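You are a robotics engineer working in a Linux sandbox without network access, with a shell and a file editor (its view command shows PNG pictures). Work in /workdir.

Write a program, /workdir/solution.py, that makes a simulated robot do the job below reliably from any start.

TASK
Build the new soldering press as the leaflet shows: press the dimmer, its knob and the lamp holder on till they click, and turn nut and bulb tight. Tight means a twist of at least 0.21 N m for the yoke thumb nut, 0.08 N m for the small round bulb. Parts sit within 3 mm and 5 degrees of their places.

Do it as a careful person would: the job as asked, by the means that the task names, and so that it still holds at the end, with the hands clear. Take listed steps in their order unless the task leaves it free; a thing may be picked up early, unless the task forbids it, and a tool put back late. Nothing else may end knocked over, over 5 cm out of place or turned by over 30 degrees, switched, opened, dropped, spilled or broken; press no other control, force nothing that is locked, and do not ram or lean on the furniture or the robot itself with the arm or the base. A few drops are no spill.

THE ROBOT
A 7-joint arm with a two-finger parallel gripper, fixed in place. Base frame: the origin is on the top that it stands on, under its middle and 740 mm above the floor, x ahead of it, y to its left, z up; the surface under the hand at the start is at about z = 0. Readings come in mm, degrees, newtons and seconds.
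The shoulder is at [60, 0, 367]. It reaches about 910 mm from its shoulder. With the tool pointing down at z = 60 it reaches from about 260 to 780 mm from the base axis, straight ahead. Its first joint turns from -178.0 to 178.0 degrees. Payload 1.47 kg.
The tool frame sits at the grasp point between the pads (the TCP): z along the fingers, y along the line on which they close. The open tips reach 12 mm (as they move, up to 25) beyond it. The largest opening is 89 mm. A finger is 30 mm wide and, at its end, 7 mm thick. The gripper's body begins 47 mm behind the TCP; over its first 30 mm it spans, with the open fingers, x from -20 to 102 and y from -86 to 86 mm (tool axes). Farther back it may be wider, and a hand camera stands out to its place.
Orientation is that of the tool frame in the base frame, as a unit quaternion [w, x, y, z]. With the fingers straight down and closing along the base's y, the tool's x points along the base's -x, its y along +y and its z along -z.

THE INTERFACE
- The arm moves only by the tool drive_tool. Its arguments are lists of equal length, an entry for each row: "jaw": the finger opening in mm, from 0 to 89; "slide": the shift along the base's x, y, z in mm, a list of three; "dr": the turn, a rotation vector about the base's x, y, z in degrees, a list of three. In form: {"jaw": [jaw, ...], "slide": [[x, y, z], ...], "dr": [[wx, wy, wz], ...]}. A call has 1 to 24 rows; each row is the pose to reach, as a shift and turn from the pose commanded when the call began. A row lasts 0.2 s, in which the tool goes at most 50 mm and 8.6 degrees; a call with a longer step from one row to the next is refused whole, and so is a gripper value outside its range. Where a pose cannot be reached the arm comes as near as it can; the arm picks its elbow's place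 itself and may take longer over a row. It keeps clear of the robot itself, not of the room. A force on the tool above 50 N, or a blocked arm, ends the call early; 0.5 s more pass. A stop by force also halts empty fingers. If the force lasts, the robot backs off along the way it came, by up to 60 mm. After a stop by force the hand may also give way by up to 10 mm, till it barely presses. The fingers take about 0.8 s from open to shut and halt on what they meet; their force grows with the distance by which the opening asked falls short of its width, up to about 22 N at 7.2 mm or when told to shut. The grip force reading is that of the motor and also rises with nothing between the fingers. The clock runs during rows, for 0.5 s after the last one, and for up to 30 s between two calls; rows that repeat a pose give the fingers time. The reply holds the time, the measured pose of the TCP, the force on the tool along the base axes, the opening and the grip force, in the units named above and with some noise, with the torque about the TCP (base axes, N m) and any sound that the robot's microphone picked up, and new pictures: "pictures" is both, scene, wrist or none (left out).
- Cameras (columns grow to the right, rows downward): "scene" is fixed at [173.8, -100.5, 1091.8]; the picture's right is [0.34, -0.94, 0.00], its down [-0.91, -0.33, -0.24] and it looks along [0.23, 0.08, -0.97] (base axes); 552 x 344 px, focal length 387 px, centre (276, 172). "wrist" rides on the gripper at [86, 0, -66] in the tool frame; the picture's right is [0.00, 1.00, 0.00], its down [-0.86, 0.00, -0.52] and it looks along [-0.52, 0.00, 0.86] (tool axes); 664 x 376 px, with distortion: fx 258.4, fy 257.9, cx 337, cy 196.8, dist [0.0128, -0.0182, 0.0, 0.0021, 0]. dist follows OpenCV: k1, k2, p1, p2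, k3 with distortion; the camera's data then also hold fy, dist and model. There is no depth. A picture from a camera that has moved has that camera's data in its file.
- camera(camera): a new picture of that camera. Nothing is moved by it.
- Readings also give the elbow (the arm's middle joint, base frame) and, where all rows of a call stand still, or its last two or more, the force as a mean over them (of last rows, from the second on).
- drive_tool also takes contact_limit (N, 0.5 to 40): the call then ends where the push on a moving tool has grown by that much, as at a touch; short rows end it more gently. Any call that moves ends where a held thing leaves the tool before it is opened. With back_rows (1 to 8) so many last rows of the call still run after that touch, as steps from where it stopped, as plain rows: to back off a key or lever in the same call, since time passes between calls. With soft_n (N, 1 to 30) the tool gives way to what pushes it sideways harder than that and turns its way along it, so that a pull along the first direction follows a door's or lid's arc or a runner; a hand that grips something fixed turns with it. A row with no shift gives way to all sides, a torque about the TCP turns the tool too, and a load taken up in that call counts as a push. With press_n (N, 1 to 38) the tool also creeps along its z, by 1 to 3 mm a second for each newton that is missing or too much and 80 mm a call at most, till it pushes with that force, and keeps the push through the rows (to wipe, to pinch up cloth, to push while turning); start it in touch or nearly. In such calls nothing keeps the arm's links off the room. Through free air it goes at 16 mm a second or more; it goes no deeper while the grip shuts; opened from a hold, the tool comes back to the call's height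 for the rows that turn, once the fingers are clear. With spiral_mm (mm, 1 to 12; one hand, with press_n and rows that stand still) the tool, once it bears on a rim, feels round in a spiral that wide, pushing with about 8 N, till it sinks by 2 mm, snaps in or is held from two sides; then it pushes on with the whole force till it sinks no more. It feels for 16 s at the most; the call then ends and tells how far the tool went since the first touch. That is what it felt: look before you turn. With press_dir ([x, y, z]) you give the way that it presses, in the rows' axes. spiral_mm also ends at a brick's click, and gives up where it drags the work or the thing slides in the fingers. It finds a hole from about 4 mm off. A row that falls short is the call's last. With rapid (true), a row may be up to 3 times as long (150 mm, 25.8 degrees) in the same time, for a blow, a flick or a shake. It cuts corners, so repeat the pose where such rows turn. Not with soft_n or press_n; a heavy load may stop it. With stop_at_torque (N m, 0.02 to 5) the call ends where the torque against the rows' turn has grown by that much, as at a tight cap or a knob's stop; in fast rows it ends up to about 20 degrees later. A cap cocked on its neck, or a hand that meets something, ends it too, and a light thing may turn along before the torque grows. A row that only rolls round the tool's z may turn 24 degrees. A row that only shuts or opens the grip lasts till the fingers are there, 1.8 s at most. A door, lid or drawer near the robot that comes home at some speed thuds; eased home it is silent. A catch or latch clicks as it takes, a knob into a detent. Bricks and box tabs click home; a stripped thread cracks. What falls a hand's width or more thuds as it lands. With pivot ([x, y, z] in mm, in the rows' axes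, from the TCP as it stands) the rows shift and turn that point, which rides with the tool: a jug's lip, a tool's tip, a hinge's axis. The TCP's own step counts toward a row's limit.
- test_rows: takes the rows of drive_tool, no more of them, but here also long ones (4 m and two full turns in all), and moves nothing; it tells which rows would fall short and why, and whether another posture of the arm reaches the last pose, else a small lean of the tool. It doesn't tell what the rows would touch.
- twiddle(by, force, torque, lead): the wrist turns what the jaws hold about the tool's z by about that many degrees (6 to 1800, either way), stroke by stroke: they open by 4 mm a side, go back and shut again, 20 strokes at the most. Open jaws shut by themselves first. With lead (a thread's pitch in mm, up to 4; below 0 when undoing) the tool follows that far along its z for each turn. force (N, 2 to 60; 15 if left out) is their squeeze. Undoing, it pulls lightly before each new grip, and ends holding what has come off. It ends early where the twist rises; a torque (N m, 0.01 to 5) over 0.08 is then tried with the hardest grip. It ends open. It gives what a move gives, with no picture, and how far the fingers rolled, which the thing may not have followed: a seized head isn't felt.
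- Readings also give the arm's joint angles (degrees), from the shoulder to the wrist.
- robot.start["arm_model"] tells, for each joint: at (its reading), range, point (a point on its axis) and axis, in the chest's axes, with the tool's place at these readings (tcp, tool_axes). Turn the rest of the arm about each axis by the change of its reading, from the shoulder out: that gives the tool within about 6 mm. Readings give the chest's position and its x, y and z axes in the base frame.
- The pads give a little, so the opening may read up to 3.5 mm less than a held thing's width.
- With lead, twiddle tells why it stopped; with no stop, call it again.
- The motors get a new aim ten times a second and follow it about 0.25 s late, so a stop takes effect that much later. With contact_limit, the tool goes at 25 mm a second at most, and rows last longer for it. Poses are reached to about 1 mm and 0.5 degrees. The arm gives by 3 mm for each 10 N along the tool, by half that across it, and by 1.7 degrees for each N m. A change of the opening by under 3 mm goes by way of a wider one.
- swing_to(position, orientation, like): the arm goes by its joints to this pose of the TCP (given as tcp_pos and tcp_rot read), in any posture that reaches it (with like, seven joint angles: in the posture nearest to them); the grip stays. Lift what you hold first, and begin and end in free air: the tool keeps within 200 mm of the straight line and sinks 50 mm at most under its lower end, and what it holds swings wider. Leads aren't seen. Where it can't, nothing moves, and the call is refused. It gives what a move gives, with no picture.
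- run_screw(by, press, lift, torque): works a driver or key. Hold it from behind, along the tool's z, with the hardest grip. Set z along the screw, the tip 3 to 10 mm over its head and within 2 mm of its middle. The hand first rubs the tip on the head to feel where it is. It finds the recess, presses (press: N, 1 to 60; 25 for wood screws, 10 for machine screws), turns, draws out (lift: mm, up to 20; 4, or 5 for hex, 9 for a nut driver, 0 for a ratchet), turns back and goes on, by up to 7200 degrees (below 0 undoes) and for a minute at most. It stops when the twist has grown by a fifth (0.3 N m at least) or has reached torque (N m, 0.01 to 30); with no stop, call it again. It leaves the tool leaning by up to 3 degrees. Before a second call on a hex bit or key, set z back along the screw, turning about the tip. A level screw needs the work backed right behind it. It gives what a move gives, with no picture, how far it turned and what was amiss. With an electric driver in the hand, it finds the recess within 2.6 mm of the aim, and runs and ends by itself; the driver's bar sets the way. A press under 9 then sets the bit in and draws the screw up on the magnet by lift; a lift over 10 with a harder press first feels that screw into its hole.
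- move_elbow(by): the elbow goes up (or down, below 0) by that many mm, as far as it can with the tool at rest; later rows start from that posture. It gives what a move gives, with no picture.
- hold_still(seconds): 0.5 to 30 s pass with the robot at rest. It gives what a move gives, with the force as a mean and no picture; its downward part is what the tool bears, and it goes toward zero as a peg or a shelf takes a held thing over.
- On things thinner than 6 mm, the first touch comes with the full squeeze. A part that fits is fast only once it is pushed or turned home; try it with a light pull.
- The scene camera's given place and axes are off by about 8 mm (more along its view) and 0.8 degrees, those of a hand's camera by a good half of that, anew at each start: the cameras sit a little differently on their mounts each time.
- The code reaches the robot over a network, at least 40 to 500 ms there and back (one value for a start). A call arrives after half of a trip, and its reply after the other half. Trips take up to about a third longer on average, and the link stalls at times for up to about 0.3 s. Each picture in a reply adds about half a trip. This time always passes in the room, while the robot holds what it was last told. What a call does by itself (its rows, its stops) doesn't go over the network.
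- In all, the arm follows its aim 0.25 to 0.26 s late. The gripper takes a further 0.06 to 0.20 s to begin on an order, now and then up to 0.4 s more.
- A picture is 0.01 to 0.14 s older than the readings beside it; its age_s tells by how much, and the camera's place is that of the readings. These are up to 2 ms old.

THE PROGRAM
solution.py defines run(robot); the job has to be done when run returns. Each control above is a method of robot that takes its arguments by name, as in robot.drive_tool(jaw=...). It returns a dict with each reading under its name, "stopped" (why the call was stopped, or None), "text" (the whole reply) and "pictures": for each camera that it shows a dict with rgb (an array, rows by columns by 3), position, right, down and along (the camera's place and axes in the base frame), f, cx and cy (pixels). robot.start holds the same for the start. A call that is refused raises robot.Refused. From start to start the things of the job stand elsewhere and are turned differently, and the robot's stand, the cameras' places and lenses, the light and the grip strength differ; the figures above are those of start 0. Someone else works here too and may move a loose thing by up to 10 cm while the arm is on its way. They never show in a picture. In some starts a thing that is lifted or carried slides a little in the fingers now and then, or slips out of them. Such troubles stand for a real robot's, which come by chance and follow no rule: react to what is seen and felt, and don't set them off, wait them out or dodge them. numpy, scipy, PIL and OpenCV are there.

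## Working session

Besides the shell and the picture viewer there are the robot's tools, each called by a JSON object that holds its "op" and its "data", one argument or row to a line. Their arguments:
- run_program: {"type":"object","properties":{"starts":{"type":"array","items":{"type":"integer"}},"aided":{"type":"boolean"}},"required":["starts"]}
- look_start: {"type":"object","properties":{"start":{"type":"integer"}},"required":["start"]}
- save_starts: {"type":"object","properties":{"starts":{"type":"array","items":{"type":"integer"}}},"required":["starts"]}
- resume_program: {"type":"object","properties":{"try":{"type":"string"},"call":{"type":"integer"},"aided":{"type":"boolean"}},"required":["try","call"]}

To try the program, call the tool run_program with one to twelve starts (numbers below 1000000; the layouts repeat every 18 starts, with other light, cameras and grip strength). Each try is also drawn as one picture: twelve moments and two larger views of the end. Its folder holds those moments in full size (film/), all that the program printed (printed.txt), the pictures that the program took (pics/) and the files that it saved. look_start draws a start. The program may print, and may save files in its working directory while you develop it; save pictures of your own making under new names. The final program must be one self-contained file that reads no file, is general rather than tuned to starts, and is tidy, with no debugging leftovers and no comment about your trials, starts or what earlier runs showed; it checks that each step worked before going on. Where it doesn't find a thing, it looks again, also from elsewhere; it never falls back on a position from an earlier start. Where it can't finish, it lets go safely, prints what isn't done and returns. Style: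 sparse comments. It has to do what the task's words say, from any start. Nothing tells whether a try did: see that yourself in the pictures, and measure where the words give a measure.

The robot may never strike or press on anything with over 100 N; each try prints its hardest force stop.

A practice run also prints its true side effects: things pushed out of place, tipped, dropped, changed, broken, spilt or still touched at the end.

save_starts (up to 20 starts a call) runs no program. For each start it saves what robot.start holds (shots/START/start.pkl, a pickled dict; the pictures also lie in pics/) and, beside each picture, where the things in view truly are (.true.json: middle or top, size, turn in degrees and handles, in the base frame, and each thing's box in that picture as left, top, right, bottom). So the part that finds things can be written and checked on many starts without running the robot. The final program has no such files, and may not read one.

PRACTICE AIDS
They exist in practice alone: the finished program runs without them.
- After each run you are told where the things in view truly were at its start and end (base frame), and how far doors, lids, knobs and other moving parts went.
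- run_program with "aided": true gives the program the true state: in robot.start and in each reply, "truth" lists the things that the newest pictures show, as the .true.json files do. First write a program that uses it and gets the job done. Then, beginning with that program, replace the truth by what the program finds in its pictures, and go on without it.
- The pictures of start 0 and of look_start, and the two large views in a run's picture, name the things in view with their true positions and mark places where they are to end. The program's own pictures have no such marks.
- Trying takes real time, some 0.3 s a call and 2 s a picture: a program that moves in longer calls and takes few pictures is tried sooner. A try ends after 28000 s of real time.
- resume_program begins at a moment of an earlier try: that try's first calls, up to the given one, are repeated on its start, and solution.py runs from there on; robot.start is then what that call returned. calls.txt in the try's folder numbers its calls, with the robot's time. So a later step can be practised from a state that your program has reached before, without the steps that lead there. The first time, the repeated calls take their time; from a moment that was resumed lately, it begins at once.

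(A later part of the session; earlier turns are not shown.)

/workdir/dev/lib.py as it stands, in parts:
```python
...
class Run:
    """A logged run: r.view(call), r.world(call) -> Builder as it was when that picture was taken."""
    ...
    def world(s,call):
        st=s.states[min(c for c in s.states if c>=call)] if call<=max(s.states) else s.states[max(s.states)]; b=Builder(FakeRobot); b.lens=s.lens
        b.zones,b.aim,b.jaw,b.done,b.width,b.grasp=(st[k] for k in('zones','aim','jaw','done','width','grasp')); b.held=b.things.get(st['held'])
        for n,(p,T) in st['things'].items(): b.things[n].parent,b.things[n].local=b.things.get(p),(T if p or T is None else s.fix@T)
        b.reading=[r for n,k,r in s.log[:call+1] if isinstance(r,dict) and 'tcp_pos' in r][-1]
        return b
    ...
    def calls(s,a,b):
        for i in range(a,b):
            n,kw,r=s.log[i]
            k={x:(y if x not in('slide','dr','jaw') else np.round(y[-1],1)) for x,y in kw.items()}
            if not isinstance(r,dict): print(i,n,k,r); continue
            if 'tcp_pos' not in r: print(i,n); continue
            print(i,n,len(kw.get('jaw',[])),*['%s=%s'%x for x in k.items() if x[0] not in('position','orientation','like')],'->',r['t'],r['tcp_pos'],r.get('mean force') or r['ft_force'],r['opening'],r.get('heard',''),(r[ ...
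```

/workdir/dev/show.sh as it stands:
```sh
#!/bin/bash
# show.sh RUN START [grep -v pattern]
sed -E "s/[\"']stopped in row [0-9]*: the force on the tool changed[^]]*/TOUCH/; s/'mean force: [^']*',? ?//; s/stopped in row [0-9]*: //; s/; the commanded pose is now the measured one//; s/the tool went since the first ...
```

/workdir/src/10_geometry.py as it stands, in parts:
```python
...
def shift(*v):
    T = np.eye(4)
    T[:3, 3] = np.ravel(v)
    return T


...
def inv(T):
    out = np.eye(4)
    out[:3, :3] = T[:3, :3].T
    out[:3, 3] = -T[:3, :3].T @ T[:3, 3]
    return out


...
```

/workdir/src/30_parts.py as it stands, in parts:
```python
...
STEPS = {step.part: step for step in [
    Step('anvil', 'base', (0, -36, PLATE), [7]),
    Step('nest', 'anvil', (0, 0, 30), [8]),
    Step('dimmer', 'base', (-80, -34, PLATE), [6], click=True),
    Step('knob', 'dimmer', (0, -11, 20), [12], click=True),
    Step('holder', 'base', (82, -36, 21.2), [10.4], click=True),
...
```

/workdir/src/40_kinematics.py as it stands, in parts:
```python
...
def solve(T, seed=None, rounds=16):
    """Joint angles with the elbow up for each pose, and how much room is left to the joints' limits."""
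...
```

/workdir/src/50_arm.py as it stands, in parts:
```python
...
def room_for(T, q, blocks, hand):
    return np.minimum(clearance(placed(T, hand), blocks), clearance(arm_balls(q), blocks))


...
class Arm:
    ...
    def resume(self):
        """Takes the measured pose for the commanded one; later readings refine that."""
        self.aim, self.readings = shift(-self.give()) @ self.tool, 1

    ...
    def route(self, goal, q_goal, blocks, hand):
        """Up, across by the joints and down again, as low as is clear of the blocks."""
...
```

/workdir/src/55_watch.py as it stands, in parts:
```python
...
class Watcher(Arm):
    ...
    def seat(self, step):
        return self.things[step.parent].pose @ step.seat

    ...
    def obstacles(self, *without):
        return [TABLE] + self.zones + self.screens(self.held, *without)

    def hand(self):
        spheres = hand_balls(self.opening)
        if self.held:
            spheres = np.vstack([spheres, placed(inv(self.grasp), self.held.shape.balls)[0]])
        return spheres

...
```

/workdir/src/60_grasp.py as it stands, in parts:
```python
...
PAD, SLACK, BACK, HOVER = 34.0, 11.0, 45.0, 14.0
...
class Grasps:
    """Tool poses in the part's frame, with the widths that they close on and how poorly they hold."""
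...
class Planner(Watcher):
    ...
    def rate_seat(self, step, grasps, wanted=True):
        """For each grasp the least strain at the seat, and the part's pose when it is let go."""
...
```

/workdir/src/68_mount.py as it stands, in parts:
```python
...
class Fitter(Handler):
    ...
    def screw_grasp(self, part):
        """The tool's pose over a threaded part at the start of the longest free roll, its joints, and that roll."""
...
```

```bash
cd /workdir; cat dev/lib.py; cat dev/exp3.py; cat dev/t12.py
```

```text
import sys,glob,pickle,time,json,os
for _f in sorted(glob.glob('/workdir/src/*.py')): exec(compile(open(_f).read(),_f,'exec'))
np.set_printoptions(precision=2,suppress=True,linewidth=170)
def rundir(run): return '/workdir/runs/%03d_start%d'%run
def load_log(run):
    log=pickle.load(open(rundir(run)+'/log.pkl','rb'))
    for n,kw,r in log:
        if isinstance(r,dict):
            for p in (r.get('pictures') or {}).values(): p['rgb']=cv2.imdecode(p['rgb'],-1)
    return log
def log_views(log,mount):
    out=[]; last=None
    for i,(n,kw,r) in enumerate(log):
        if not isinstance(r,dict): continue
        if 'tcp_pos' in r: last=r
        if 'wrist' in (r.get('pictures') or {}):
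            v=View(r['pictures']['wrist'],mount,tool_pose(last),last['opening']); v.call=i; out.append(v)
    return out
def gam(im,g=.7): return (255*(im/255.)**g).astype(np.uint8)
def draw(view,items,size=400,screens=(),span=None,text=None,centre=None):
    P=[view.visible(s,T,screens)[0] for s,T in items]; U=view.project(np.vstack(P))
    if not len(U) and centre is None: return np.zeros((size,size,3),np.uint8)
    c=(U.max(0)+U.min(0))/2 if centre is None else view.project(centre); k=size/(span or ((U.max(0)-U.min(0)).max()+16))
    M=np.array([[k,0,size/2-k*c[0]],[0,k,size/2-k*c[1]]])
    im=cv2.warpAffine(gam(view.rgb),M,(size,size),flags=cv2.INTER_CUBIC)
    for u in U@M[:,:2].T+M[:,2]: cv2.circle(im,tuple(int(a*8) for a in u),7,(0,255,255),-1,cv2.LINE_AA,3)
    if text: cv2.putText(im,text,(3,14),0,.45,(255,255,0),1)
    return im
def overlay(view,items,text=None,k=1):
    im=cv2.resize(gam(view.rgb),None,fx=k,fy=k,interpolation=cv2.INTER_CUBIC)
    for s,T in items:
        for u in view.project(view.visible(s,T)[0]): cv2.circle(im,tuple(int(((a+.5)*k-.5)*8) for a in u),5,(0,255,255),-1,cv2.LINE_AA,3)
    if text: cv2.putText(im,text,(5,20),0,.7,(255,255,0),2)
    return im
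def sheet(ims,name='v/a.png',n=4):
    ims=list(ims)
    while len(ims)%n: ims.append(ims[0]*0)
    cv2.imwrite('/workdir/'+name,np.vstack([np.hstack(ims[k:k+n]) for k in range(0,len(ims),n)])[:,:,::-1])
SURVEYS=[(8,s) for s in range(11)]+[(9,12),(9,14),(9,17)]
def survey(run):
    log=load_log(run); B,mount=pickle.load(open(rundir(run)+'/cal.pkl','rb'))
    lens=Lens(); lens.mount=mount; V=log_views(log,lens)[1:]; truth={}; lens.gain=(YELLOW/np.median(np.vstack([v.colours(base_shape(),B)[0] for v in V]),0)).astype(np.float32)
    for n,kw,r in log:
        if isinstance(r,dict):
            for t in r.get('truth') or []:
                truth.setdefault((t['name'],round(t['centre'][0]/8),round(t['centre'][1]/8)),t)
    return V,B,list(truth.values())
def mosaic(V,T,xr,yr,z=0,cell=2,grid=100,screens=()):
    g=np.stack(np.broadcast_arrays(np.arange(*xr,cell),np.arange(yr[1],yr[0],-cell)[:,None],float(z)),-1); P=apply(T,g)
    acc=0;W=1e-9
    for v in V:
        u=v.project(P).astype(np.float32); w=cv2.remap(v.open_sight(screens),u,None,1)*np.maximum(unit(v.eye-P)[...,2],0)**30
        acc=acc+v.sample(v.rgb,u)*w[...,None]; W=W+w
    im=gam(acc/W[...,None])
    for x in range(-1000,1001,grid):
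        i=int((x-xr[0])/cell); j=int((yr[1]-x)/cell)
        cv2.line(im,(i,0),(i,8),(0,0,255)); cv2.putText(im,str(x),(i-10,20),0,.35,(0,0,255)); cv2.line(im,(0,j),(8,j),(0,0,255)); cv2.putText(im,str(x),(10,j+4),0,.35,(0,0,255))
        for y in range(-1000,1001,grid): cv2.circle(im,(i,int((yr[1]-y)/cell)),1,(0,0,255),-1)
    return im
NAMES={'pegged anvil':'anvil','plug nest':'nest','dimmer unit':'dimmer','heat knob':'knob','yoke thumb nut':'nut','pine carriage':'carriage','top yoke':'yoke','heat guard':'guard','plug-in lamp holder':'holder','small round bulb':'bulb','guide rod':'rod','nylon spacer':'spacer','return spring':'spring','press iron':'iron'}
def truth_pose(t):
    n=NAMES[t['name']]
    return shift(t['centre'])@turn(Z,t['yaw'])@shift(0,{'carriage':28,'yoke':-23.5}.get(n,0),-t['size'][2]/2)
exec('def fitdims'+open('/workdir/dev/measure.py').read().split('def fitdims')[1])
def side(v,T,w,z0,z1,k=4,step=10):
    P,axis=T[:3,3],T[:3,2]
    d=unit(P+axis*(z0+z1)/2-v.eye); u=unit(np.cross(d,axis))
    g=np.stack(np.meshgrid(np.arange(-w,w,1/k),np.arange(z1,z0,-1/k)),-1); Q=P+g[...,:1]*u+g[...,1:]*axis
    im=gam(v.sample(v.rgb,v.project(Q)),.6)
    for z in range(int(np.ceil(z0/step))*step,int(z1),step):
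        y=int((z1-z)*k); cv2.line(im,(0,y),(8,y),(0,255,255),1); cv2.putText(im,str(z),(10,y+4),0,.35,(0,255,255),1)
    for x in range(-20,21,5): cv2.line(im,(int((x+w)*k),0),(int((x+w)*k),12 if x%10==0 else 6),(0,255,255),1)
    return im
def note(*a): pass
def keep(*a,**k): pass
class FakeRobot:
    start=dict(tcp_rot=[0,0,1,0],tcp_pos=[400,0,300],ft_force=[0,0,0])
class Run:
    """A logged run: r.view(call), r.world(call) -> Builder as it was when that picture was taken."""
    def __init__(s,n,start):
        s.log=load_log((n,start)); s.marks=pickle.load(open(rundir((n,start))+'/marks.pkl','rb')); s.start=start
        s.states={m['call']:m['state'] for m in s.marks if m['kind']=='picture'}
        s.lens=Lens(); last=s.states[max(s.states)]; s.lens.mount,s.lens.gain=last['mount'],last['gain']
        s.views={v.call:v for v in log_views(s.log,s.lens)}
        for v in s.views.values(): s.lens.compare(v.given[:3,3],v.tool)
        s.fix=np.eye(4) if 'drift' in last else s.lens.drift
    def world(s,call):
        st=s.states[min(c for c in s.states if c>=call)] if call<=max(s.states) else s.states[max(s.states)]; b=Builder(FakeRobot); b.lens=s.lens
        b.zones,b.aim,b.jaw,b.done,b.width,b.grasp=(st[k] for k in('zones','aim','jaw','done','width','grasp')); b.held=b.things.get(st['held'])
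        for n,(p,T) in st['things'].items(): b.things[n].parent,b.things[n].local=b.things.get(p),(T if p or T is None else s.fix@T)
        b.reading=[r for n,k,r in s.log[:call+1] if isinstance(r,dict) and 'tcp_pos' in r][-1]
        return b
    def truth(s,call,name):
        return [t for t in s.log[call][2].get('truth') or [] if NAMES.get(t['name'])==name.split()[-1]]
    def calls(s,a,b):
        for i in range(a,b):
            n,kw,r=s.log[i]
            k={x:(y if x not in('slide','dr','jaw') else np.round(y[-1],1)) for x,y in kw.items()}
            if not isinstance(r,dict): print(i,n,k,r); continue
            if 'tcp_pos' not in r: print(i,n); continue
            print(i,n,len(kw.get('jaw',[])),*['%s=%s'%x for x in k.items() if x[0] not in('position','orientation','like')],'->',r['t'],r['tcp_pos'],r.get('mean force') or r['ft_force'],r['opening'],r.get('heard',''),(r['stopped'] or '')[:40])
def run(robot):
    b = Builder(robot); restore(b); b.resume(); st = STEPS['bulb']; part = b.parts['bulb']
    b.width = 44.6
    part.put(b.seat(st) @ shift(7 * Z), b.parts['holder'])
    T, q, stroke = b.screw_grasp(part)
    T[:2, 3] = 429.4, 169.1
    def rep(tag): note(tag, '%.1f' % b.reading['t'], b.tool[:3, 3] - T[:3, 3], b.joints, 'F', '%.2f %.2f %.2f' % tuple(b.force), 'M', np.array(b.reading['ft_torque']) * 100, b.opening, b.reading['grasp_force'], b.reading.get('heard') or '')
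    b.set_jaw(56); b.go(T @ shift(-BACK * Z), q); b.touch(T, 4); rep('there')
    for k in range(4): b.rows([b.aim] * 3); rep('still')
    def sw(a, d=(0, 0, 0)):
        b.swing(shift(d) @ T @ turn(Z, a), q + np.eye(7)[6] * a); rep('swing %d' % a)
    for a in (0, 150, 0, 150, 300, 0, 25, 0, 25, 0, 0): sw(a)
    for k in range(3): b.rows([b.aim] * 3); rep('still')
    rng = np.random.default_rng(0)
    for k in range(6): sw(0, (0.15 * k, 0, 0))
    for k in range(6): sw(0, (0, 0.15 * k, 0))
    for k in range(4): sw(0, (0, 0, 0.3 * k))
    sw(0)
    for j in (48, 47, 46, 45.5, 45, 44.5, 44, 43.5, 43): b.rows([b.aim] * 4, j); rep('jaw %.1f' % j)
    b.set_jaw(56); sw(90)
    for j in (48, 47, 46, 45.5, 45, 44.5, 44, 43.5, 43): b.rows([b.aim] * 4, j); rep('jaw %.1f' % j)
    b.set_jaw(56); rep('open')
    b.call('drive_tool', jaw=list(np.linspace(50, 47, 10)), slide=[[0, 0, 0]] * 10, dr=[[0, 0, 0]] * 10); rep('ramp')
    b.set_jaw(56); rep('open')
exec(open('dev/lib.py').read())
np.set_printoptions(precision=0)
out=[]
def note(*a): out.append(' '.join(str(x) for x in a[1:]))
class R: start=dict(tcp_rot=[0,0,1,0],tcp_pos=[400,0,300],ft_force=[0,0,0])
G={}
for k in sys.argv[1:]:
    w=Planner(R); m,g,P=pickle.load(open('v/world%s.pkl'%k,'rb'))
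    for n,t in w.things.items():
        if P[n] is not None: t.put(t.levelled(P[n]) if n in w.parts else P[n])
    for n in STAND_PLACES: w.parts[n].put(P[n],w.stand)
    w.zones=neighbours(w.base.pose); print('== layout',k)
    for st in STEPS.values():
        p=w.parts[st.part]; t=time.time(); out.clear()
        if st.part in G: w.grasps[p.shape]=G[st.part]
        try:
            (T,g,wd),stage=w.plan(st)
            if stage is None:
                c,W=w.rate_seat(st,Grasps([g],[wd],[0])); out.append('drop %.0f'%(W[0][2,3]-w.seat(st)[2,3]) if st.slides else '')
        except Trouble as e: out.append(str(e))
        G[st.part]=w.grasps[p.shape]
        print(*out,'%d %.1fs'%(len(G[st.part].poses),time.time()-t))
        p.put(w.seat(st),w.things[st.parent])
```

```bash
cd /workdir; for s in 0 12; do echo "### $s"; bash dev/show.sh 19 $s "in hand\|refit\|close \|before" 170 | head -70; done
```

```text
### 0
22/20s found anvil 0.99 nest 1.01 dimmer 0.99 knob 0.96 holder 0.94 bulb 0.90 carriage 1.16 yoke 1.17 nut 0.98 guard 1.07
31/42s ===== anvil
37/48s plan anvil slant 0 hold 0.7 take 0.1 ahead 1.2  [0.0 0.0 41.9]
44/57s closed 29.7 30 22.3 [0.3 -0.1 0.1]
58/74s   at [0.5 0.0 7.2] F [0.6 0.7 -2.4] touch
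60/77s   at [-0.3 0.8 6.5] F [1.6 1.4 -3.5] touch
62/80s   at [-0.8 -0.5 7.4] F [0.3 -0.5 -2.2] touch
64/83s   at [0.5 -1.3 7.5] F [0.1 0.6 -2.8] touch
66/85s   at [0.9 0.5 6.8] F [0.3 0.0 -2.0] touch
68/88s   at [-1.1 -0.5 7.3] F [0.0 0.0 -2.3] touch
70/91s   at [-0.3 1.0 3.0] F [0.6 0.5 -3.4] touch
72/94s   at [-0.1 1.2 -0.6] F [1.5 0.7 -3.0] touch
78/100s seated? anvil score 0.72 support 0.56 n 287 [0.3 -0.5 -1.0] tilt 0.1
78/100s ===== nest
85/106s plan nest slant 0 hold 2.3 take 0.7 ahead 1.1  [0.0 0.0 30.1]
93/118s closed 26.0 26 22.3 [0.1 0.1 0.4]
101/127s   at [0.4 -0.3 11.5] F [0.4 0.0 0.6] touch
103/130s   at [-1.2 0.9 11.2] F [0.0 0.2 0.0] touch
105/132s   at [-0.3 0.4 11.5] F [0.6 0.0 1.0] touch
107/135s   at [-1.5 -0.8 11.4] F [-0.3 -1.1 0.8] touch
109/138s   at [1.4 0.4 6.6] F [1.9 -1.0 -0.5] touch
111/140s   at [0.4 0.2 10.6] F [0.4 -1.2 -0.3] touch
113/143s   at [-0.4 -0.2 11.5] F [0.8 0.8 -0.1] touch
115/146s   at [-0.4 0.7 11.4] F [-0.8 -0.4 -0.4] touch
117/148s   at [0.6 -0.8 11.5] F [0.1 0.2 -0.2] touch
119/151s   at [-2.6 -0.1 11.5] F [-0.2 1.0 0.0] touch
121/154s   at [-0.7 -0.1 11.6] F [0.9 -0.1 0.6] touch
123/156s   at [-1.7 0.4 11.4] F [0.7 0.2 0.1] touch
125/159s   at [-1.1 -0.8 11.5] F [0.7 -0.1 0.0] touch
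127/162s   at [1.3 -0.8 11.3] F [0.6 0.5 0.2] touch
140/175s   at [0.9 0.3 1.9] F [0.0 0.5 0.0] touch
147/182s seated? nest score 0.84 support 0.60 n 326 [0.1 -1.0 0.9] tilt 0.7
147/182s ===== dimmer
156/194s plan dimmer slant 10 hold 1.6 take 0.3 ahead 1.5  [0.0 4.7 36.5]
165/205s closed 29.8 30 21.8 [-0.1 -0.3 -0.0]
173/217s   at [-0.1 -0.0 7.4] F [0.1 0.8 0.4] touch
175/220s   at [1.0 -0.1 8.3] F [-0.6 0.3 0.9] touch
177/222s   at [-0.1 1.0 7.4] F [0.4 0.3 0.9] touch
179/225s   at [0.4 -1.0 7.6] F [-0.1 0.9 -0.3] touch
181/228s   at [-0.9 -1.2 7.0] F [-0.2 0.3 0.4] touch
183/231s   at [-0.8 0.8 1.9] F [1.0 0.7 1.1] touch
184/234s HEARD snap in drive_tool
184/234s press 8 [0.1 0.4 6.5] clicks 1 of 1
191/241s seated? dimmer score 0.92 support 0.67 n 340 [-0.4 0.1 -0.7] tilt 0.7
191/241s ===== knob
200/262s plan knob slant 0 hold 1.6 take 0.9 ahead 2.1  [0.0 0.0 29.5]
211/283s closed 22.3 22 22.1 [0.2 -0.1 -0.0]
knob: no clear way
221/303s ===== knob
229/311s plan knob slant 0 hold 1.6 take 0.9 ahead 2.1  [0.0 0.0 29.5]
238/322s closed 21.8 22 21.8 [0.3 0.4 0.1]
253/339s   at [-0.5 -1.1 2.1] F [-1.4 0.1 -0.1] touch
254/342s HEARD snap in drive_tool
254/342s press 8 [-3.4 -1.0 7.4] clicks 2 of 2
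261/349s seated? knob score 0.79 support 0.63 n 180 [0.1 0.3 1.1] tilt 0.1
261/349s ===== holder
267/354s plan holder slant 0 hold 1.0 take 0.0 ahead 0.2  [0.0 0.0 47.1]
274/362s closed 34.6 36 21.9 [-0.1 -0.0 0.2]
288/376s   at [-0.5 0.2 9.4] F [0.8 0.2 -0.2] touch
290/378s   at [0.8 0.1 10.6] F [-0.1 0.2 -0.1] touch
292/382s   at [-0.3 -0.1 2.2] F [-1.0 0.1 0.5] touch
293/384s HEARD snap in drive_tool
293/384s press 8 [-2.6 1.9 7.1] clicks 3 of 3
300/392s seated? holder score 0.81 support 0.69 n 302 [-0.0 0.5 1.2] tilt 0.7
300/392s ===== bulb
308/399s plan bulb slant 20 hold 4.0 take 0.4 ahead 0.3  [0.0 3.6 61.2]
316/412s closed 44.4 44.6 21.6 [0.1 0.3 0.3]
326/425s   at [-0.3 -0.6 17.8] F [0.0 0.6 1.5] touch
328/427s   at [-0.1 0.1 18.7] F [-0.7 -0.8 -0.4] touch
330/430s   at [0.6 1.5 19.9] F [-1.1 0.3 0.1] touch
### 12
22/25s found anvil 0.95 nest 0.92 dimmer 0.95 knob 0.96 holder 0.71 bulb 1.14 carriage 1.05 yoke 1.07 nut 0.89 guard 1.00
33/54s ===== anvil
41/64s plan anvil slant 0 hold 0.7 take 0.6 ahead 0.3  [0.0 0.0 41.1]
49/76s closed 40.3 40 27.8 [-0.0 -0.1 0.3]
62/94s   at [-0.1 0.8 -0.6] F [-0.1 -0.1 -1.9] touch
69/101s seated? anvil score 0.57 support 0.50 n 294 [0.4 1.0 -0.9] tilt 0.8
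74/111s seated? anvil score 0.81 support 0.54 n 299 [-0.6 1.1 -1.1] tilt 1.0
74/111s ===== nest
82/126s plan nest slant 0 hold 2.3 take 0.7 ahead 0.8  [0.0 0.0 30.1]
90/141s closed 26.1 26 27.3 [-0.1 -0.1 -0.1]
102/158s   at [-0.2 -1.4 9.1] F [0.1 0.2 0.1] touch
104/162s   at [-0.4 -0.0 1.0] F [0.1 -0.1 -0.5] touch
112/175s seated? nest score 0.72 support 0.50 n 326 [-0.5 -0.8 0.5] tilt 1.3
112/175s ===== dimmer
121/188s plan dimmer slant 0 hold 2.1 take 0.2 ahead 0.8  [0.0 0.0 34.1]
130/202s closed 53.9 54 28.0 [-0.0 0.0 0.4]
139/214s   at [0.7 -0.4 5.6] F [-0.3 -0.9 0.7] touch
141/217s   at [-1.0 -0.2 4.7] F [-0.7 -0.2 0.6] touch
143/220s   at [-0.0 -0.6 5.2] F [-0.7 -0.2 -0.2] touch
145/223s   at [0.0 0.9 5.4] F [-1.2 1.3 0.7] touch
147/226s   at [1.1 1.4 5.7] F [-1.1 0.9 0.7] touch
149/229s   at [1.9 0.5 5.4] F [-0.5 0.5 0.3] touch
151/232s   at [-0.7 0.2 5.1] F [-1.1 -0.2 0.8] touch
153/235s   at [0.3 -0.1 5.3] F [-0.4 -0.2 0.4] touch
155/238s   at [-2.6 -0.2 5.4] F [0.8 -0.8 0.6] touch
157/240s   at [-1.6 0.5 5.2] F [-0.2 -0.1 -0.4] touch
159/243s   at [1.8 -0.4 5.5] F [0.6 0.7 1.2] touch
161/246s   at [-0.8 -1.0 4.2] F [0.3 0.9 -0.1] touch
163/249s   at [1.8 -0.2 5.5] F [-1.2 0.8 0.3] touch
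165/252s   at [-0.7 -1.4 4.9] F [-0.3 0.3 0.8] touch
171/260s   at [0.5 0.3 5.1] F [0.9 -0.1 0.2] touch
173/263s   at [-0.5 -0.5 3.9] F [-0.1 0.7 0.2] touch
175/267s HEARD snap in drive_tool
175/267s   at [-1.1 -0.1 -1.8] F [-1.3 -1.4 -1.7] touch
176/269s press 8 [-5.2 -1.7 7.5] clicks 1 of 1
183/279s seated? dimmer score 0.80 support 0.56 n 374 [0.3 -0.1 -0.5] tilt 0.6
183/279s ===== knob
190/291s plan knob slant 0 hold 1.6 take 0.9 ahead 1.2  [0.0 0.0 29.5]
201/306s closed 21.9 22 27.7 [-0.0 0.1 0.1]
217/332s   at [-0.9 -0.3 9.5] F [-0.1 -0.4 0.3] touch
219/334s   at [0.4 0.6 9.5] F [0.4 -1.0 0.5] touch
221/337s   at [0.1 -0.6 9.5] F [-0.1 -0.6 0.7] touch
223/340s   at [-0.5 0.7 9.8] F [-0.1 -0.2 0.2] touch
225/343s   at [0.7 -1.4 9.5] F [0.2 0.3 1.2] touch
227/346s   at [0.4 0.5 9.8] F [0.8 0.5 0.7] touch
229/349s   at [-0.2 -2.3 8.2] F [-0.3 -1.6 -0.4] touch
231/352s   at [-0.2 1.7 9.5] F [0.1 0.4 -0.1] touch
233/354s   at [1.9 0.2 9.6] F [-0.5 0.9 0.8] touch
235/357s   at [-1.2 -0.9 9.5] F [0.6 0.4 1.7] touch
237/360s   at [1.0 -0.2 9.6] F [-0.4 1.1 1.4] touch
239/363s   at [0.9 1.2 9.6] F [0.0 0.1 0.6] touch
241/366s   at [-0.0 -1.3 9.4] F [-0.3 0.2 1.0] touch
243/369s   at [-1.7 1.4 9.5] F [0.5 -0.5 1.0] touch
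249/377s   at [0.4 -0.7 9.5] F [1.0 -0.1 0.5] touch
251/380s   at [-0.3 0.9 9.5] F [1.5 -1.1 -0.4] touch
253/383s   at [0.5 0.7 9.3] F [0.0 -0.5 0.3] touch
255/386s   at [0.2 -0.3 9.6] F [0.4 0.2 -0.4] touch
257/388s   at [-0.7 0.3 9.4] F [1.2 -0.8 -0.2] touch
259/391s   at [-1.2 -0.9 9.3] F [-0.1 0.2 0.5] touch
261/396s HEARD snap in drive_tool
261/396s   at [0.1 -2.7 -2.4] F [0.4 -0.8 0.7] touch
262/398s press 8 [-1.9 -2.0 8.0] clicks 2 of 2
269/406s seated? knob score 0.85 support 0.57 n 180 [0.4 0.6 1.2] tilt 0.3
269/406s ===== holder
277/416s plan holder slant 0 hold 1.0 take 0.0 ahead 0.1  [0.0 0.0 47.1]
285/428s closed 35.8 36 28.0 [0.1 0.1 -0.2]
293/439s   at [0.0 -0.1 1.9] F [-0.1 0.0 1.1] touch
294/442s HEARD snap in drive_tool
294/442s press 8 [-2.8 1.3 6.3] clicks 3 of 3
301/450s seated? holder score 0.78 support 0.65 n 303 [0.1 0.1 1.0] tilt 0.2
```

```bash
cd /workdir; bash dev/show.sh 19 0 XXX 200 | sed -n '/===== knob/,/===== holder/p' | head -20; bash dev/show.sh 19 12 XXX 200 | grep -n -B12 -A3 "no clear way" | head -60; cat > /tmp/a.py <<'E'
exec(open('/workdir/dev/lib.py').read())
r=Run(19,0); r.calls(209,222)
E
python /tmp/a.py | cut -c1-220
```

```text
191/241s ===== knob
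200/262s close knob 2 score 0.81 support 0.57 n 185 (0.4 1.3) [1.0 0.7]
200/262s plan knob slant 0 hold 1.6 take 0.9 ahead 2.1  [0.0 0.0 29.5]
206/277s before knob score 0.65 support 0.63 n 93 (0.3 0.2) (0.1 0.0)
211/283s closed 22.3 22 22.1 [0.2 -0.1 -0.0]
212/283s in hand knob n 65 0.41 [0.1 0.1 0.1] -0.0 0.41 [0.1 0.1 0.1] -0.0
knob: no clear way
217/296s in hand knob n 66 0.41 [0.8 -0.2 0.9] 0.0 0.53 [-0.3 -0.3 2.3] 1.1
221/303s ===== knob
229/311s close knob 2 score 1.02 support 0.70 n 185 (1.7 0.7) [1.0 0.4]
229/311s plan knob slant 0 hold 1.6 take 0.9 ahead 2.1  [0.0 0.0 29.5]
235/318s before knob score 0.56 support 0.54 n 93 (0.9 0.3) (0.2 0.4)
238/322s closed 21.8 22 21.8 [0.3 0.4 0.1]
239/322s in hand knob n 63 0.46 [-0.0 0.1 0.3] 0.0 0.46 [-0.0 0.1 0.3] 0.0
244/330s refit base 0.66 n 500 [-0.2 -0.2 -0.0] [0.1 0.0 0.1]
244/330s in hand knob n 63 0.32 [-0.7 0.1 -0.8] -0.0 0.51 [-3.2 0.2 1.0] -0.6
244/330s refit dimmer 0.54 n 159 [0.2 -0.1 -0.0] [-0.0 -0.1 0.1]
253/339s   at [-0.5 -1.1 2.1] F [-1.4 0.1 -0.1] touch
254/342s HEARD snap in drive_tool
254/342s press 8 [-3.4 -1.0 7.4] clicks 2 of 2
121-358/530s before holder score 0.59 support 0.34 n 106 (1.5 0.7) (1.5 0.7)
122-366/540s closed 34.8 36 27.8 [-1.2 -0.6 0.3]
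123-367/542s HEARD snap in drive_tool
124-367/542s press 8 [-5.6 -0.4 7.7] clicks 3 of 3
125-383/564s HEARD pop in drive_tool
126-383/564s grip 45.0 4.7 [-0.6 0.3 0.1] [-0.1 0.4 0.3] stroke 150.0
127-388/573s turned twist -0.028 [-0.5 -0.2 0.6] [0.1 0.9 0.7] clicks 2
128-390/574s    follow 0.31 [-0.6 -0.2 4.7] [-0.2 -0.3 6.9]
129-395/581s before holder score 0.66 support 0.41 n 104 (1.7 0.1) (1.7 0.1)
130-398/587s closed 35.3 36 27.7 [-0.1 -1.6 0.5]
131-399/589s HEARD snap in drive_tool
132-399/589s press 8 [-3.8 -2.6 7.4] clicks 3 of 3
133:bulb: no clear way
134-402/594s ===== bulb
135-409/604s close bulb 2 score 1.01 support 0.58 n 159 (3.0 2.1) [1.0 50.5]
136-409/604s seated? bulb score 1.01 support 0.57 n 159 [0.6 -1.1 5.2] tilt 1.6
209 drive_tool 1 jaw=33.0 slide=[-0.4 -0.1 -0. ] dr=[0. 0. 0.] contact_limit=5 -> 281.1 [395.6, 176.9, 30.4] [-0.7, 0.1, -0.2] 33.2  
210 drive_tool 1 jaw=33.0 slide=[-0.4 -0.1 -0.2] dr=[0. 0. 0.] contact_limit=5 -> 281.9 [394.8, 176.6, 30.5] [-0.5, 0.4, -0.3] 33.2  
211 drive_tool 1 jaw=0.0 slide=[0. 0. 0.] dr=[0. 0. 0.] -> 283.0 [394.8, 176.5, 30.4] [0.18, -0.15, -0.02] 22.3  
212 camera
213 drive_tool 5 jaw=0.0 slide=[ 0.  0. 20.] dr=[0. 0. 0.] contact_limit=12 -> 284.7 [395.3, 176.5, 49.4] [0.6, 0.2, 0.1] 22.3  
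214 drive_tool 11 jaw=0.0 slide=[  0.   0. 250.] dr=[0. 0. 0.] -> 289.9 [395.4, 176.6, 301.7] [-0.5, -0.1, -0.8] 22.3  
215 swing_to 0 -> 293.4 [345.1, -284.6, 299.9] [-0.4, -0.3, 0.7] 22.3  
216 drive_tool 11 jaw=0.0 slide=[   0.7    0.3 -249.6] dr=[ 0.2  0.  -0.2] -> 296.1 [346.1, -284.6, 50.0] [0.7, -0.2, 0.2] 22.3  
217 camera
218 drive_tool 1 jaw=0.0 slide=[ 0.6  0.6 -8.9] dr=[-0.1 -0.1 -0. ] -> 297.1 [347.3, -284.5, 40.7] [0.5, 0.6, 0.2] 22.3  
219 drive_tool 11 jaw=0.0 slide=[ -0.2   0.2 -15.8] dr=[-0.1 -0.1 -0. ] contact_limit=3 -> 299.5 [347.2, -283.7, 30.5] [0.7, 0.0, 0.4] 22.3  stopped in row 9: the force on the tool 
220 drive_tool 1 jaw=33.0 slide=[0. 0. 0.] dr=[0. 0. 0.] -> 301.0 [346.9, -283.3, 30.4] [0.17, 0.05, 0.15] 33.1  
221 drive_tool 5 jaw=33.0 slide=[ 0.2  0.  45. ] dr=[0. 0. 0.] -> 302.6 [347.4, -283.1, 75.1] [-0.9, -0.1, 0.3] 33.1  
```

```bash
cd /workdir; cat > /tmp/a.py <<'E'
exec(open('/workdir/dev/lib.py').read())
r=Run(19,0); b=r.world(212); b.reading=r.log[213][2]; b.resume()
step=STEPS['knob']
cost, where = b.rate_seat(step, Grasps([b.grasp], [b.width], [0]))
spin = inv(b.seat(step)) @ where[0]; spin[2,3]=step.rims[0]
T=shift(HOVER*Z)@b.seat(step)@spin@b.grasp
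print(cost,T, solve(T), b.joints, room_for([b.aim,T],[b.joints,solve(T)[0][0]],b.obstacles(),b.hand()))
for up in (10,20,40,80,120,200,250):
    P=shift(up*Z)@T; q,room=solve(P); print(up,room,q[0],room_for([P],q,b.obstacles(),b.hand()))
    P=shift(up*Z)@b.aim; q,room=solve(P); print('   ',room,q[0],room_for([P],q,b.obstacles(),b.hand()))
try: b.route(T,solve(T)[0][0],b.obstacles(),b.hand()); print('ok')
except Trouble as e: print(e)
r=Run(19,12); r.calls(398,404); b=r.world(395); b.reading=r.log[401][2]; b.resume()
part=b.parts['bulb']; b.width=44.6
T,q,stroke=b.screw_grasp(part); print(q,stroke); T=T@shift(-BACK*Z)
print(b.tool,b.joints, room_for([b.aim,T],[b.joints,q],b.obstacles(),b.hand()))
for up in (10,20,40,80,120,200,250):
    P=shift(up*Z)@T; qq,room=solve(P,q); print(up,room,qq[0],room_for([P],qq,b.obstacles(),b.hand()))
    P=shift(up*Z)@b.aim; qq,room=solve(P,b.joints); print('   ',room,qq[0],room_for([P],qq,b.obstacles(),b.hand()))
try: b.route(T,q,b.obstacles(),b.hand()); print('ok')
except Trouble as e: print(e)
E
python /tmp/a.py | cut -c1-220
```

```text
[1.99] [[ -0.87  -0.5   -0.   311.13]
 [ -0.5    0.87  -0.     6.83]
 [  0.    -0.    -1.    95.45]
 [  0.     0.     0.     1.  ]] (array([[  1.46,  -3.93,   0.05, 172.52,  -0.48,  11.59, 152.08]]), array([3.48])) [ 26.5  22.6   0.9 146.5  -2.   10.6 -15.3] [18.98 14.  ]
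10 [3.27] [  1.49  -7.36   0.06 172.73  -0.36  14.82 151.99] [22.34]
    [28.96] [ 27.82  20.43  -0.05 147.04  -0.08  12.19 -16.72] [18.98]
20 [3.17] [  1.52 -10.72   0.06 172.83  -0.29  18.07 151.94] [18.53]
    [28.59] [ 27.81  18.33  -0.04 147.41  -0.08  13.91 -16.71] [18.98]
40 [3.29] [  1.55 -17.09   0.05 172.71  -0.21  24.56 151.88] [12.83]
    [28.04] [ 27.79  14.22  -0.03 147.96  -0.09  17.47 -16.71] [18.98]
80 [4.8] [  1.59 -27.99   0.04 171.2   -0.14  36.98 151.82] [14.42]
    [27.74] [ 27.78   6.44  -0.01 148.26  -0.08  24.96 -16.72] [20.21]
120 [7.82] [  1.61 -36.04   0.03 168.18  -0.11  48.05 151.79] [30.14]
    [28.5] [ 27.77  -0.56  -0.   147.5   -0.06  32.72 -16.74] [33.82]
200 [16.24] [  1.62 -44.53   0.02 158.81  -0.09  65.91 151.76] [60.]
    [33.11] [ 27.77 -11.4    0.   142.89  -0.04  48.17 -16.75] [60.]
250 [16.25] [  1.62 -46.12   0.02 151.39  -0.09  74.92 151.75] [60.]
    [37.86] [ 27.78 -15.84   0.   138.14  -0.04  57.37 -16.76] [60.]
ok
398 drive_tool 1 jaw=0.0 slide=[0. 0. 0.] dr=[0. 0. 0.] -> 587.0 [515.5, -174.5, 64.0] [-0.11, -1.58, 0.52] 35.3  
399 drive_tool 8 jaw=0.0 slide=[0. 0. 0.] dr=[0. 0. 0.] press_n=8 press_dir=[0, 0, -1] -> 589.3 [515.5, -175.3, 62.7] [-3.78, -2.58, 7.43] 35.3 snap 
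400 drive_tool 1 jaw=47.0 slide=[0. 0. 0.] dr=[0. 0. 0.] -> 591.0 [515.5, -175.3, 62.7] [-0.12, -0.07, -0.02] 47.3  
401 drive_tool 5 jaw=47.0 slide=[28.2 -7.6 34.2] dr=[0. 0. 0.] -> 592.7 [544.4, -181.2, 92.8] [-0.2, 0.8, -0.2] 47.3  
402 drive_tool 1 jaw=55.6 slide=[0. 0. 0.] dr=[0. 0. 0.] -> 593.8 [544.4, -181.3, 92.9] [0.18, 0.36, 0.07] 54.9  
403 swing_to 0 -> 597.8 [552.1, -150.6, 170.3] [-0.4, 0.1, -1.0] 54.9  
[-21.13  22.99  -0.   127.2    0.    29.81 -80.  ] 245
[[   0.74   -0.26   -0.62  544.4 ]
 [  -0.2    -0.97    0.17 -181.2 ]
 [  -0.64    0.     -0.77   92.8 ]
 [   0.      0.      0.      1.  ]] [-19.3  64.1   0.3  58.2  -3.1  97.7  -3.1] [ 9.6  20.29]
10 [49.36] [-21.13  15.49  -0.   126.64   0.    37.87 -80.  ] [33.64]
    [26.58] [-18.87  62.95  -0.5   58.58  -2.41  98.46  -3.45] [5.49]
20 [49.65] [-21.13  14.25  -0.   126.35   0.    39.39 -80.  ] [38.78]
    [26.78] [-18.86  61.91  -0.49  58.78  -2.43  99.29  -3.48] [5.49]
40 [50.38] [-21.13  11.91  -0.   125.62  -0.    42.47 -80.  ] [48.87]
    [26.91] [-18.86  59.99  -0.48  58.91  -2.46 101.09  -3.55] [14.79]
80 [52.52] [-21.13   7.78  -0.   123.48   0.    48.74 -80.  ] [60.]
    [26.03] [-18.85  56.76  -0.46  58.03  -2.53 105.19  -3.73] [60.]
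120 [55.53] [-21.13   4.45  -0.   120.47   0.    55.09 -80.  ] [60.]
    [23.54] [-18.83  54.45  -0.46  55.54  -2.6  109.99  -3.94] [60.]
200 [64.13] [-21.13   0.25  -0.   111.87   0.    67.88 -80.  ] [60.]
    [11.43] [-18.78  53.9   -0.5   43.43  -2.86 122.63  -4.6 ] [60.]
250 [71.3] [-21.13  -0.64  -0.   104.7   -0.    75.94 -80.  ] [60.]
    [-99.] [-18.43  61.51  -2.09  21.55  -2.24 136.83  -5.9 ] [60.]
ok
```

```bash
cd /workdir; cat > /tmp/a.py <<'E'
exec(open('/workdir/dev/lib.py').read())
r=Run(19,12); r.calls(401,408); b=r.world(395); b.reading=r.log[402][2]; b.resume()
part=b.parts['bulb']; b.width=44.6
T,q,stroke=b.screw_grasp(part); print(q,stroke); T=T@shift(-BACK*Z)
print(b.tool,b.joints, room_for([b.aim,T],[b.joints,q],b.obstacles(),b.hand()))
for up in (10,20,40,80,120,200,250):
    P=shift(up*Z)@b.aim; qq,room=solve(P,b.joints); print('   ',room,qq[0],room_for([P],qq,b.obstacles(),b.hand()))
    P=b.aim@shift(-up*Z); qq,room=solve(P,b.joints); print('       ',room,qq[0],room_for([P],qq,b.obstacles(),b.hand()))
try: b.route(T,q,b.obstacles(),b.hand()); print('ok')
except Trouble as e: print(e)
E
python /tmp/a.py | cut -c1-220
```

```text
401 drive_tool 5 jaw=47.0 slide=[28.2 -7.6 34.2] dr=[0. 0. 0.] -> 592.7 [544.4, -181.2, 92.8] [-0.2, 0.8, -0.2] 47.3  
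402 drive_tool 1 jaw=55.6 slide=[0. 0. 0.] dr=[0. 0. 0.] -> 593.8 [544.4, -181.3, 92.9] [0.18, 0.36, 0.07] 54.9  
403 swing_to 0 -> 597.8 [552.1, -150.6, 170.3] [-0.4, 0.1, -1.0] 54.9  
404 drive_tool 1 jaw=55.6 slide=[0.8 0.1 0.6] dr=[0.1 0.1 0. ] -> 598.8 [553.7, -149.8, 171.6] [0.2, -0.4, -0.5] 54.9  
405 camera
406 drive_tool 1 jaw=55.6 slide=[ 0.   0.  34.2] dr=[0. 0. 0.] -> 600.2 [553.3, -150.4, 204.5] [-1.0, -0.4, 0.3] 54.9  
407 swing_to 0 -> 602.6 [467.9, -216.2, 205.0] [0.4, 0.5, 0.0] 54.9  
[-21.13  22.99  -0.   127.2    0.    29.81 -80.  ] 245
[[   0.74   -0.26   -0.62  544.4 ]
 [  -0.2    -0.97    0.17 -181.3 ]
 [  -0.64    0.     -0.77   92.9 ]
 [   0.      0.      0.      1.  ]] [-19.3  64.1   0.3  58.2  -3.1  97.8  -3.1] [13.08 23.16]
    [26.57] [-18.87  62.95  -0.5   58.57  -2.42  98.48  -3.45] [9.24]
        [22.56] [-18.84  65.32  -0.51  54.56  -2.38 100.11  -3.49] [13.03]
    [26.77] [-18.87  61.91  -0.49  58.77  -2.43  99.31  -3.49] [9.38]
        [18.29] [-18.8   66.92  -0.51  50.29  -2.37 102.77  -3.56] [17.3]
    [26.89] [-18.87  59.99  -0.48  58.89  -2.46 101.11  -3.56] [18.24]
        [6.29] [-18.74  72.03  -0.54  38.29  -2.35 109.66  -3.78] [29.99]
    [26.] [-18.86  56.77  -0.47  58.    -2.53 105.21  -3.73] [60.]
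        [-99.] [-18.54  83.42  -1.26  12.36  -1.77 124.04  -4.37] [60.]
    [23.51] [-18.84  54.46  -0.46  55.51  -2.61 110.02  -3.95] [60.]
        [-99.] [-18.36  80.96  -1.23  12.36  -1.69 126.31  -4.33] [60.]
    [11.38] [-18.79  53.92  -0.5   43.38  -2.86 122.67  -4.61] [60.]
        [-99.] [-18.07  77.2   -1.1   12.36  -1.65 129.78  -4.21] [60.]
    [-99.] [-18.57  66.72  -2.04  11.86  -2.41 141.2   -6.16] [60.]
        [-99.] [-17.95  75.64  -1.04  12.36  -1.63 131.22  -4.15] [60.]
no clear way
```

```bash
cd /workdir; grep -h HEARD runs/*/notes.txt | awk '{$1="";print}' | sort | uniq -c; grep "jaw\|open\|ramp" runs/020_start7/notes.txt | cut -c1-60,100-220
```

```text
    320  HEARD pop in drive_tool
    338  HEARD pop in swing_to
    670  HEARD snap in drive_tool
      3  HEARD snap, pop in drive_tool
41/569s jaw 48.0 568.7 [0.1 -0.4 -0.1] [20.0 13.4 4.2 142.4 [-2.0 -2.0 0.0] 48.1 0.2 
42/570s jaw 47.0 570.3 [0.1 -0.4 -0.1] [20.0 13.4 4.2 142.4 -2.0 1.0 1.0] 47.3 0.2 
43/572s jaw 46.0 572.4 [0.0 0.3 -0.1] [20.1 13.5 4.2 142.3 -3.0 1.0 0.0] 45.8 0.4 
44/574s jaw 45.5 574.0 [0.0 0.4 0.0] [20.1 13.5 4.2 142.3 -2.0 0.0 0.0] 45.8 0.3 
45/576s jaw 45.0 576.2 [0.1 0.2 0.0] [20.1 13.5 4.2 142.3 -21.0 -1.0 -2.0] 44.5 0.1 
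46/578s jaw 44.5 577.8 [0.0 0.3 0.0] [20.2 13.5 4.2 142.3 -22.0 0.0 -1.0] 44.5 0.3 
47/579s jaw 44.0 579.4 [0.0 0.3 0.0] [20.1 13.5 4.2 142.3 -20 1.0 -2.0] 44.5 0.7 
48/581s jaw 43.5 581.0 [0.1 0.1 0.1] [20.2 13.5 4.2 142.3 -2.0 -1.0 -1.0] 43.9 0.3 
49/583s jaw 43.0 582.6 [0.1 0.2 0.1] [20.2 13.5 4.2 142.3 -22.0 2.0 -3.0] 43.9 0.1 
52/588s jaw 48.0 588.3 [-0.1 0.4 0.0] [23.6 13.4 1.0 142.3 - 1.0 0.0] 48.2 0.3 
53/590s jaw 47.0 589.9 [-0.1 0.5 0.0] [23.6 13.4 1.0 142.3 -0 -1.0 -3.0] 47.1 0.4 
54/592s jaw 46.0 591.5 [0.0 0.5 0.1] [23.6 13.4 1.0 142.3 -05.0 1.0] 45.6 0.2 
55/593s jaw 45.5 593.0 [-0.1 0.5 0.0] [23.6 13.4 1.0 142.3 - 2.0 2.0] 45.6 0.6 
56/595s jaw 45.0 594.6 [-0.1 0.5 0.0] [23.6 13.4 1.0 142.3 -0 1.0 -1.0] 45.6 0.1 
57/596s jaw 44.5 596.3 [0.1 0.5 0.1] [23.6 13.4 1.0 142.3 -0-1.0 1.0] 44.8 0.0 
58/598s jaw 44.0 597.9 [0.0 0.5 0.1] [23.6 13.4 1.0 142.3 -00 -1.0 1.0] 44.8 0.3 
59/600s jaw 43.5 599.5 [0.1 0.5 0.2] [23.6 13.4 1.0 142.3 -00 -2.0 -1.0] 44.4 1.4 
60/601s jaw 43.0 601.3 [0.2 0.5 0.4] [23.6 13.4 1.0 142.2 -0 1.0 -1.0] 44.4 3.6 
61/603s open 602.7 [0.2 0.5 0.3] [23.6 13.4 1.0 142.2 -0.8 20 0.0] 55.3 0.0 
62/606s ramp 605.9 [0.3 0.3 0.3] [23.6 13.4 1.0 142.3 -0.8 2.0 3.0] 47.4 0.5 
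63/607s open 607.1 [0.2 0.3 0.2] [23.6 13.4 1.0 142.3 -0.8 2.0 -2.0] 55.5 0.0 
```

```bash
cd /workdir; for s in 7 10; do echo "### $s"; bash dev/show.sh 19 $s "in hand\|refit\|close \|before" 170 | sed -n '/===== bulb/,$p' | head -48; done
```

```text
### 7
276/437s ===== bulb
285/450s plan bulb slant 0 hold 4.0 take 0.0 ahead 0.1  [0.0 0.0 61.8]
296/473s closed 44.4 44.6 25.0 [-0.1 -0.0 0.1]
304/489s   at [-0.4 -0.4 15.5] F [1.0 -1.4 0.2] touch
306/491s   at [-0.3 -1.5 16.4] F [0.0 0.1 0.7] touch
308/494s   at [1.1 -0.3 15.7] F [0.8 -0.2 0.6] touch
310/497s   at [-0.8 0.8 12.0] F [0.4 0.2 0.7] 
317/506s seated? bulb score 0.94 support 0.66 n 160 [0.2 -0.1 7.0] tilt 1.0
328/522s HEARD pop in drive_tool
328/522s grip 44.5 4.0 [-0.0 0.6 0.1] [0.0 0.0 1.2] stroke 150.0
333/531s turned twist 0.002 [-0.3 0.2 0.3] [-0.1 0.2 1.0] clicks 2
335/532s    follow 0.60 [-0.3 0.1 5.4] [-0.6 0.7 6.8]
348/550s HEARD snap in drive_tool
348/550s closed 34.7 36 25.3 [-1.8 -0.3 0.4]
349/552s press 8 [-5.0 -1.8 7.7] clicks 3 of 4
350/555s press 12 [-6.2 -2.6 12.0] clicks 3 of 4
351/557s press 16 [-6.9 -3.1 15.6] clicks 3 of 4
363/576s HEARD pop in drive_tool
363/576s grip 44.6 4.8 [0.3 -0.5 0.5] [0.0 -0.3 -0.0] stroke 150.0
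368/585s turned twist -0.020 [0.2 -0.1 -0.1] [-0.3 -0.5 -0.0] clicks 2
370/586s    follow 0.16 [-0.3 0.1 3.9] [-0.2 -0.1 6.4]
382/604s HEARD snap in drive_tool
382/604s closed 35.9 36 24.9 [1.8 0.0 0.4]
383/606s press 8 [0.5 -0.7 7.8] clicks 3 of 4
384/609s press 12 [-0.6 -0.9 11.4] clicks 3 of 4
385/611s press 16 [-2.0 -1.5 16.0] clicks 3 of 4
395/628s HEARD pop in drive_tool
395/628s grip 44.4 5.9 [0.0 -1.6 0.7] [-0.3 0.1 0.5] stroke 150.0
400/638s turned twist -0.005 [0.5 -0.7 0.7] [-0.2 -0.0 1.2] clicks 2
402/639s    follow 0.21 [-0.3 0.1 2.4] [-0.3 0.2 1.3]
414/655s closed 35.2 36 24.7 [0.2 -0.0 -0.1]
415/658s HEARD snap in drive_tool
415/658s press 8 [-1.9 -0.8 7.1] clicks 3 of 3
431/681s HEARD pop in drive_tool
431/681s grip 43.8 3.9 [0.2 -1.7 0.7] [0.3 -0.0 0.1] stroke 150.0
436/690s turned twist 0.007 [0.2 -0.7 -0.1] [0.1 -0.4 0.6] clicks 2
438/691s    follow 0.19 [-0.3 0.1 0.9] [-0.1 -0.1 -0.1]
449/709s closed 35.5 36 25.1 [0.1 0.1 0.1]
450/711s HEARD snap in drive_tool
450/711s press 8 [-2.1 -1.9 7.1] clicks 3 of 3
465/736s HEARD pop in drive_tool
466/738s grip 44.3 5.0 [0.1 0.1 0.2] [0.4 -0.5 0.2] stroke 150.0
471/746s turned twist -0.002 [-0.8 0.5 2.3] [0.4 -0.3 0.3] clicks 2
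473/748s    follow 0.27 [-0.3 0.1 0.0] [-0.2 -0.1 1.4]
489/769s closed 35.7 36 24.8 [0.0 -0.1 0.2]
490/772s HEARD snap in drive_tool
490/772s press 8 [-2.1 -0.2 7.6] clicks 3 of 3
501/790s grip 44.4 6.0 [-0.2 -1.6 0.4] [-0.0 -0.7 0.4] stroke 150.0
### 10
296/459s ===== bulb
303/467s plan bulb slant 0 hold 4.0 take 0.0 ahead 0.1  [0.0 0.0 61.8]
317/494s closed 44.4 44.6 28.1 [0.1 0.1 1.0]
326/510s   at [-0.1 -0.5 11.9] F [0.7 -2.5 0.1] 
333/517s seated? bulb score 0.89 support 0.60 n 159 [-0.3 0.3 7.3] tilt 0.7
341/530s grip 44.0 3.2 [0.3 0.3 0.2] [0.4 0.1 -0.1] stroke 150.0
342/534s HEARD pop in swing_to
346/538s turned twist 0.007 [-0.3 -0.1 0.3] [0.2 -0.4 0.3] clicks 2
348/540s    follow 0.57 [-0.0 0.0 5.8] [-0.0 -0.1 7.3]
357/552s closed 34.7 36 28.0 [-0.1 0.5 0.5]
358/555s HEARD snap in drive_tool
358/555s press 8 [-2.3 3.2 7.4] clicks 3 of 3
367/570s HEARD pop in drive_tool
367/570s grip 44.7 4.1 [-0.2 -0.0 0.6] [0.2 0.1 0.3] stroke 150.0
372/579s turned twist 0.018 [-0.2 -0.3 0.6] [-0.2 0.2 0.8] clicks 2
374/581s    follow 0.41 [-0.0 0.0 4.3] [0.5 -0.4 6.7]
383/594s closed 35.5 36 27.5 [-0.3 1.3 0.3]
384/596s HEARD snap in drive_tool
384/596s press 8 [-2.4 3.9 7.0] clicks 3 of 3
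394/612s grip 44.9 3.1 [-0.0 -0.0 -0.2] [-0.9 -0.4 0.3] stroke 150.0
395/616s HEARD pop in swing_to
399/621s turned twist 0.000 [-0.2 -0.0 1.3] [-1.0 -0.9 0.6] clicks 2
401/622s    follow 0.40 [-0.0 0.0 2.8] [0.3 -0.3 6.6]
413/637s closed 35.5 36 28.0 [-0.1 0.2 0.3]
414/640s HEARD snap in drive_tool
414/640s press 8 [-2.1 3.4 7.8] clicks 3 of 3
430/661s grip 44.0 3.1 [-0.6 -0.2 0.2] [0.5 -0.7 0.1] stroke 150.0
431/665s HEARD pop in swing_to
435/670s turned twist 0.015 [-0.6 -0.1 1.2] [0.7 -0.9 0.6] clicks 2
437/671s    follow 0.52 [-0.0 0.0 1.3] [0.0 -0.2 5.7]
449/686s closed 35.6 36 28.4 [0.2 0.9 0.8]
450/688s HEARD snap in drive_tool
450/688s press 8 [-1.9 4.4 6.9] clicks 3 of 3
460/705s HEARD pop in drive_tool
460/705s grip 44.3 10.2 [-0.5 -0.1 0.2] [-0.0 0.2 -0.0] stroke 150.0
465/714s turned twist -0.003 [-0.0 0.1 0.2] [-0.0 -0.1 0.6] clicks 2
467/715s    follow 0.29 [-0.0 0.0 0.0] [-0.3 0.1 4.0]
478/729s closed 34.7 36 27.9 [-0.1 0.3 0.5]
479/732s HEARD snap in drive_tool
479/732s press 8 [-2.6 3.0 7.4] clicks 3 of 3
494/753s HEARD pop in drive_tool
494/753s grip 44.7 3.8 [-0.2 -0.1 0.5] [-0.3 -0.2 0.5] stroke 150.0
499/761s turned twist 0.003 [-0.5 -0.7 0.4] [-0.0 0.1 1.1] clicks 2
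501/762s    follow 0.29 [-0.0 0.0 0.0] [-0.1 0.1 3.8]
514/779s closed 36.1 36 27.5 [-0.2 0.9 0.1]
515/781s HEARD snap in drive_tool
515/781s press 8 [-2.5 4.3 7.3] clicks 3 of 3
524/796s grip 44.1 4.7 [-0.9 -1.1 0.3] [-0.5 -0.6 0.2] stroke 150.0
```

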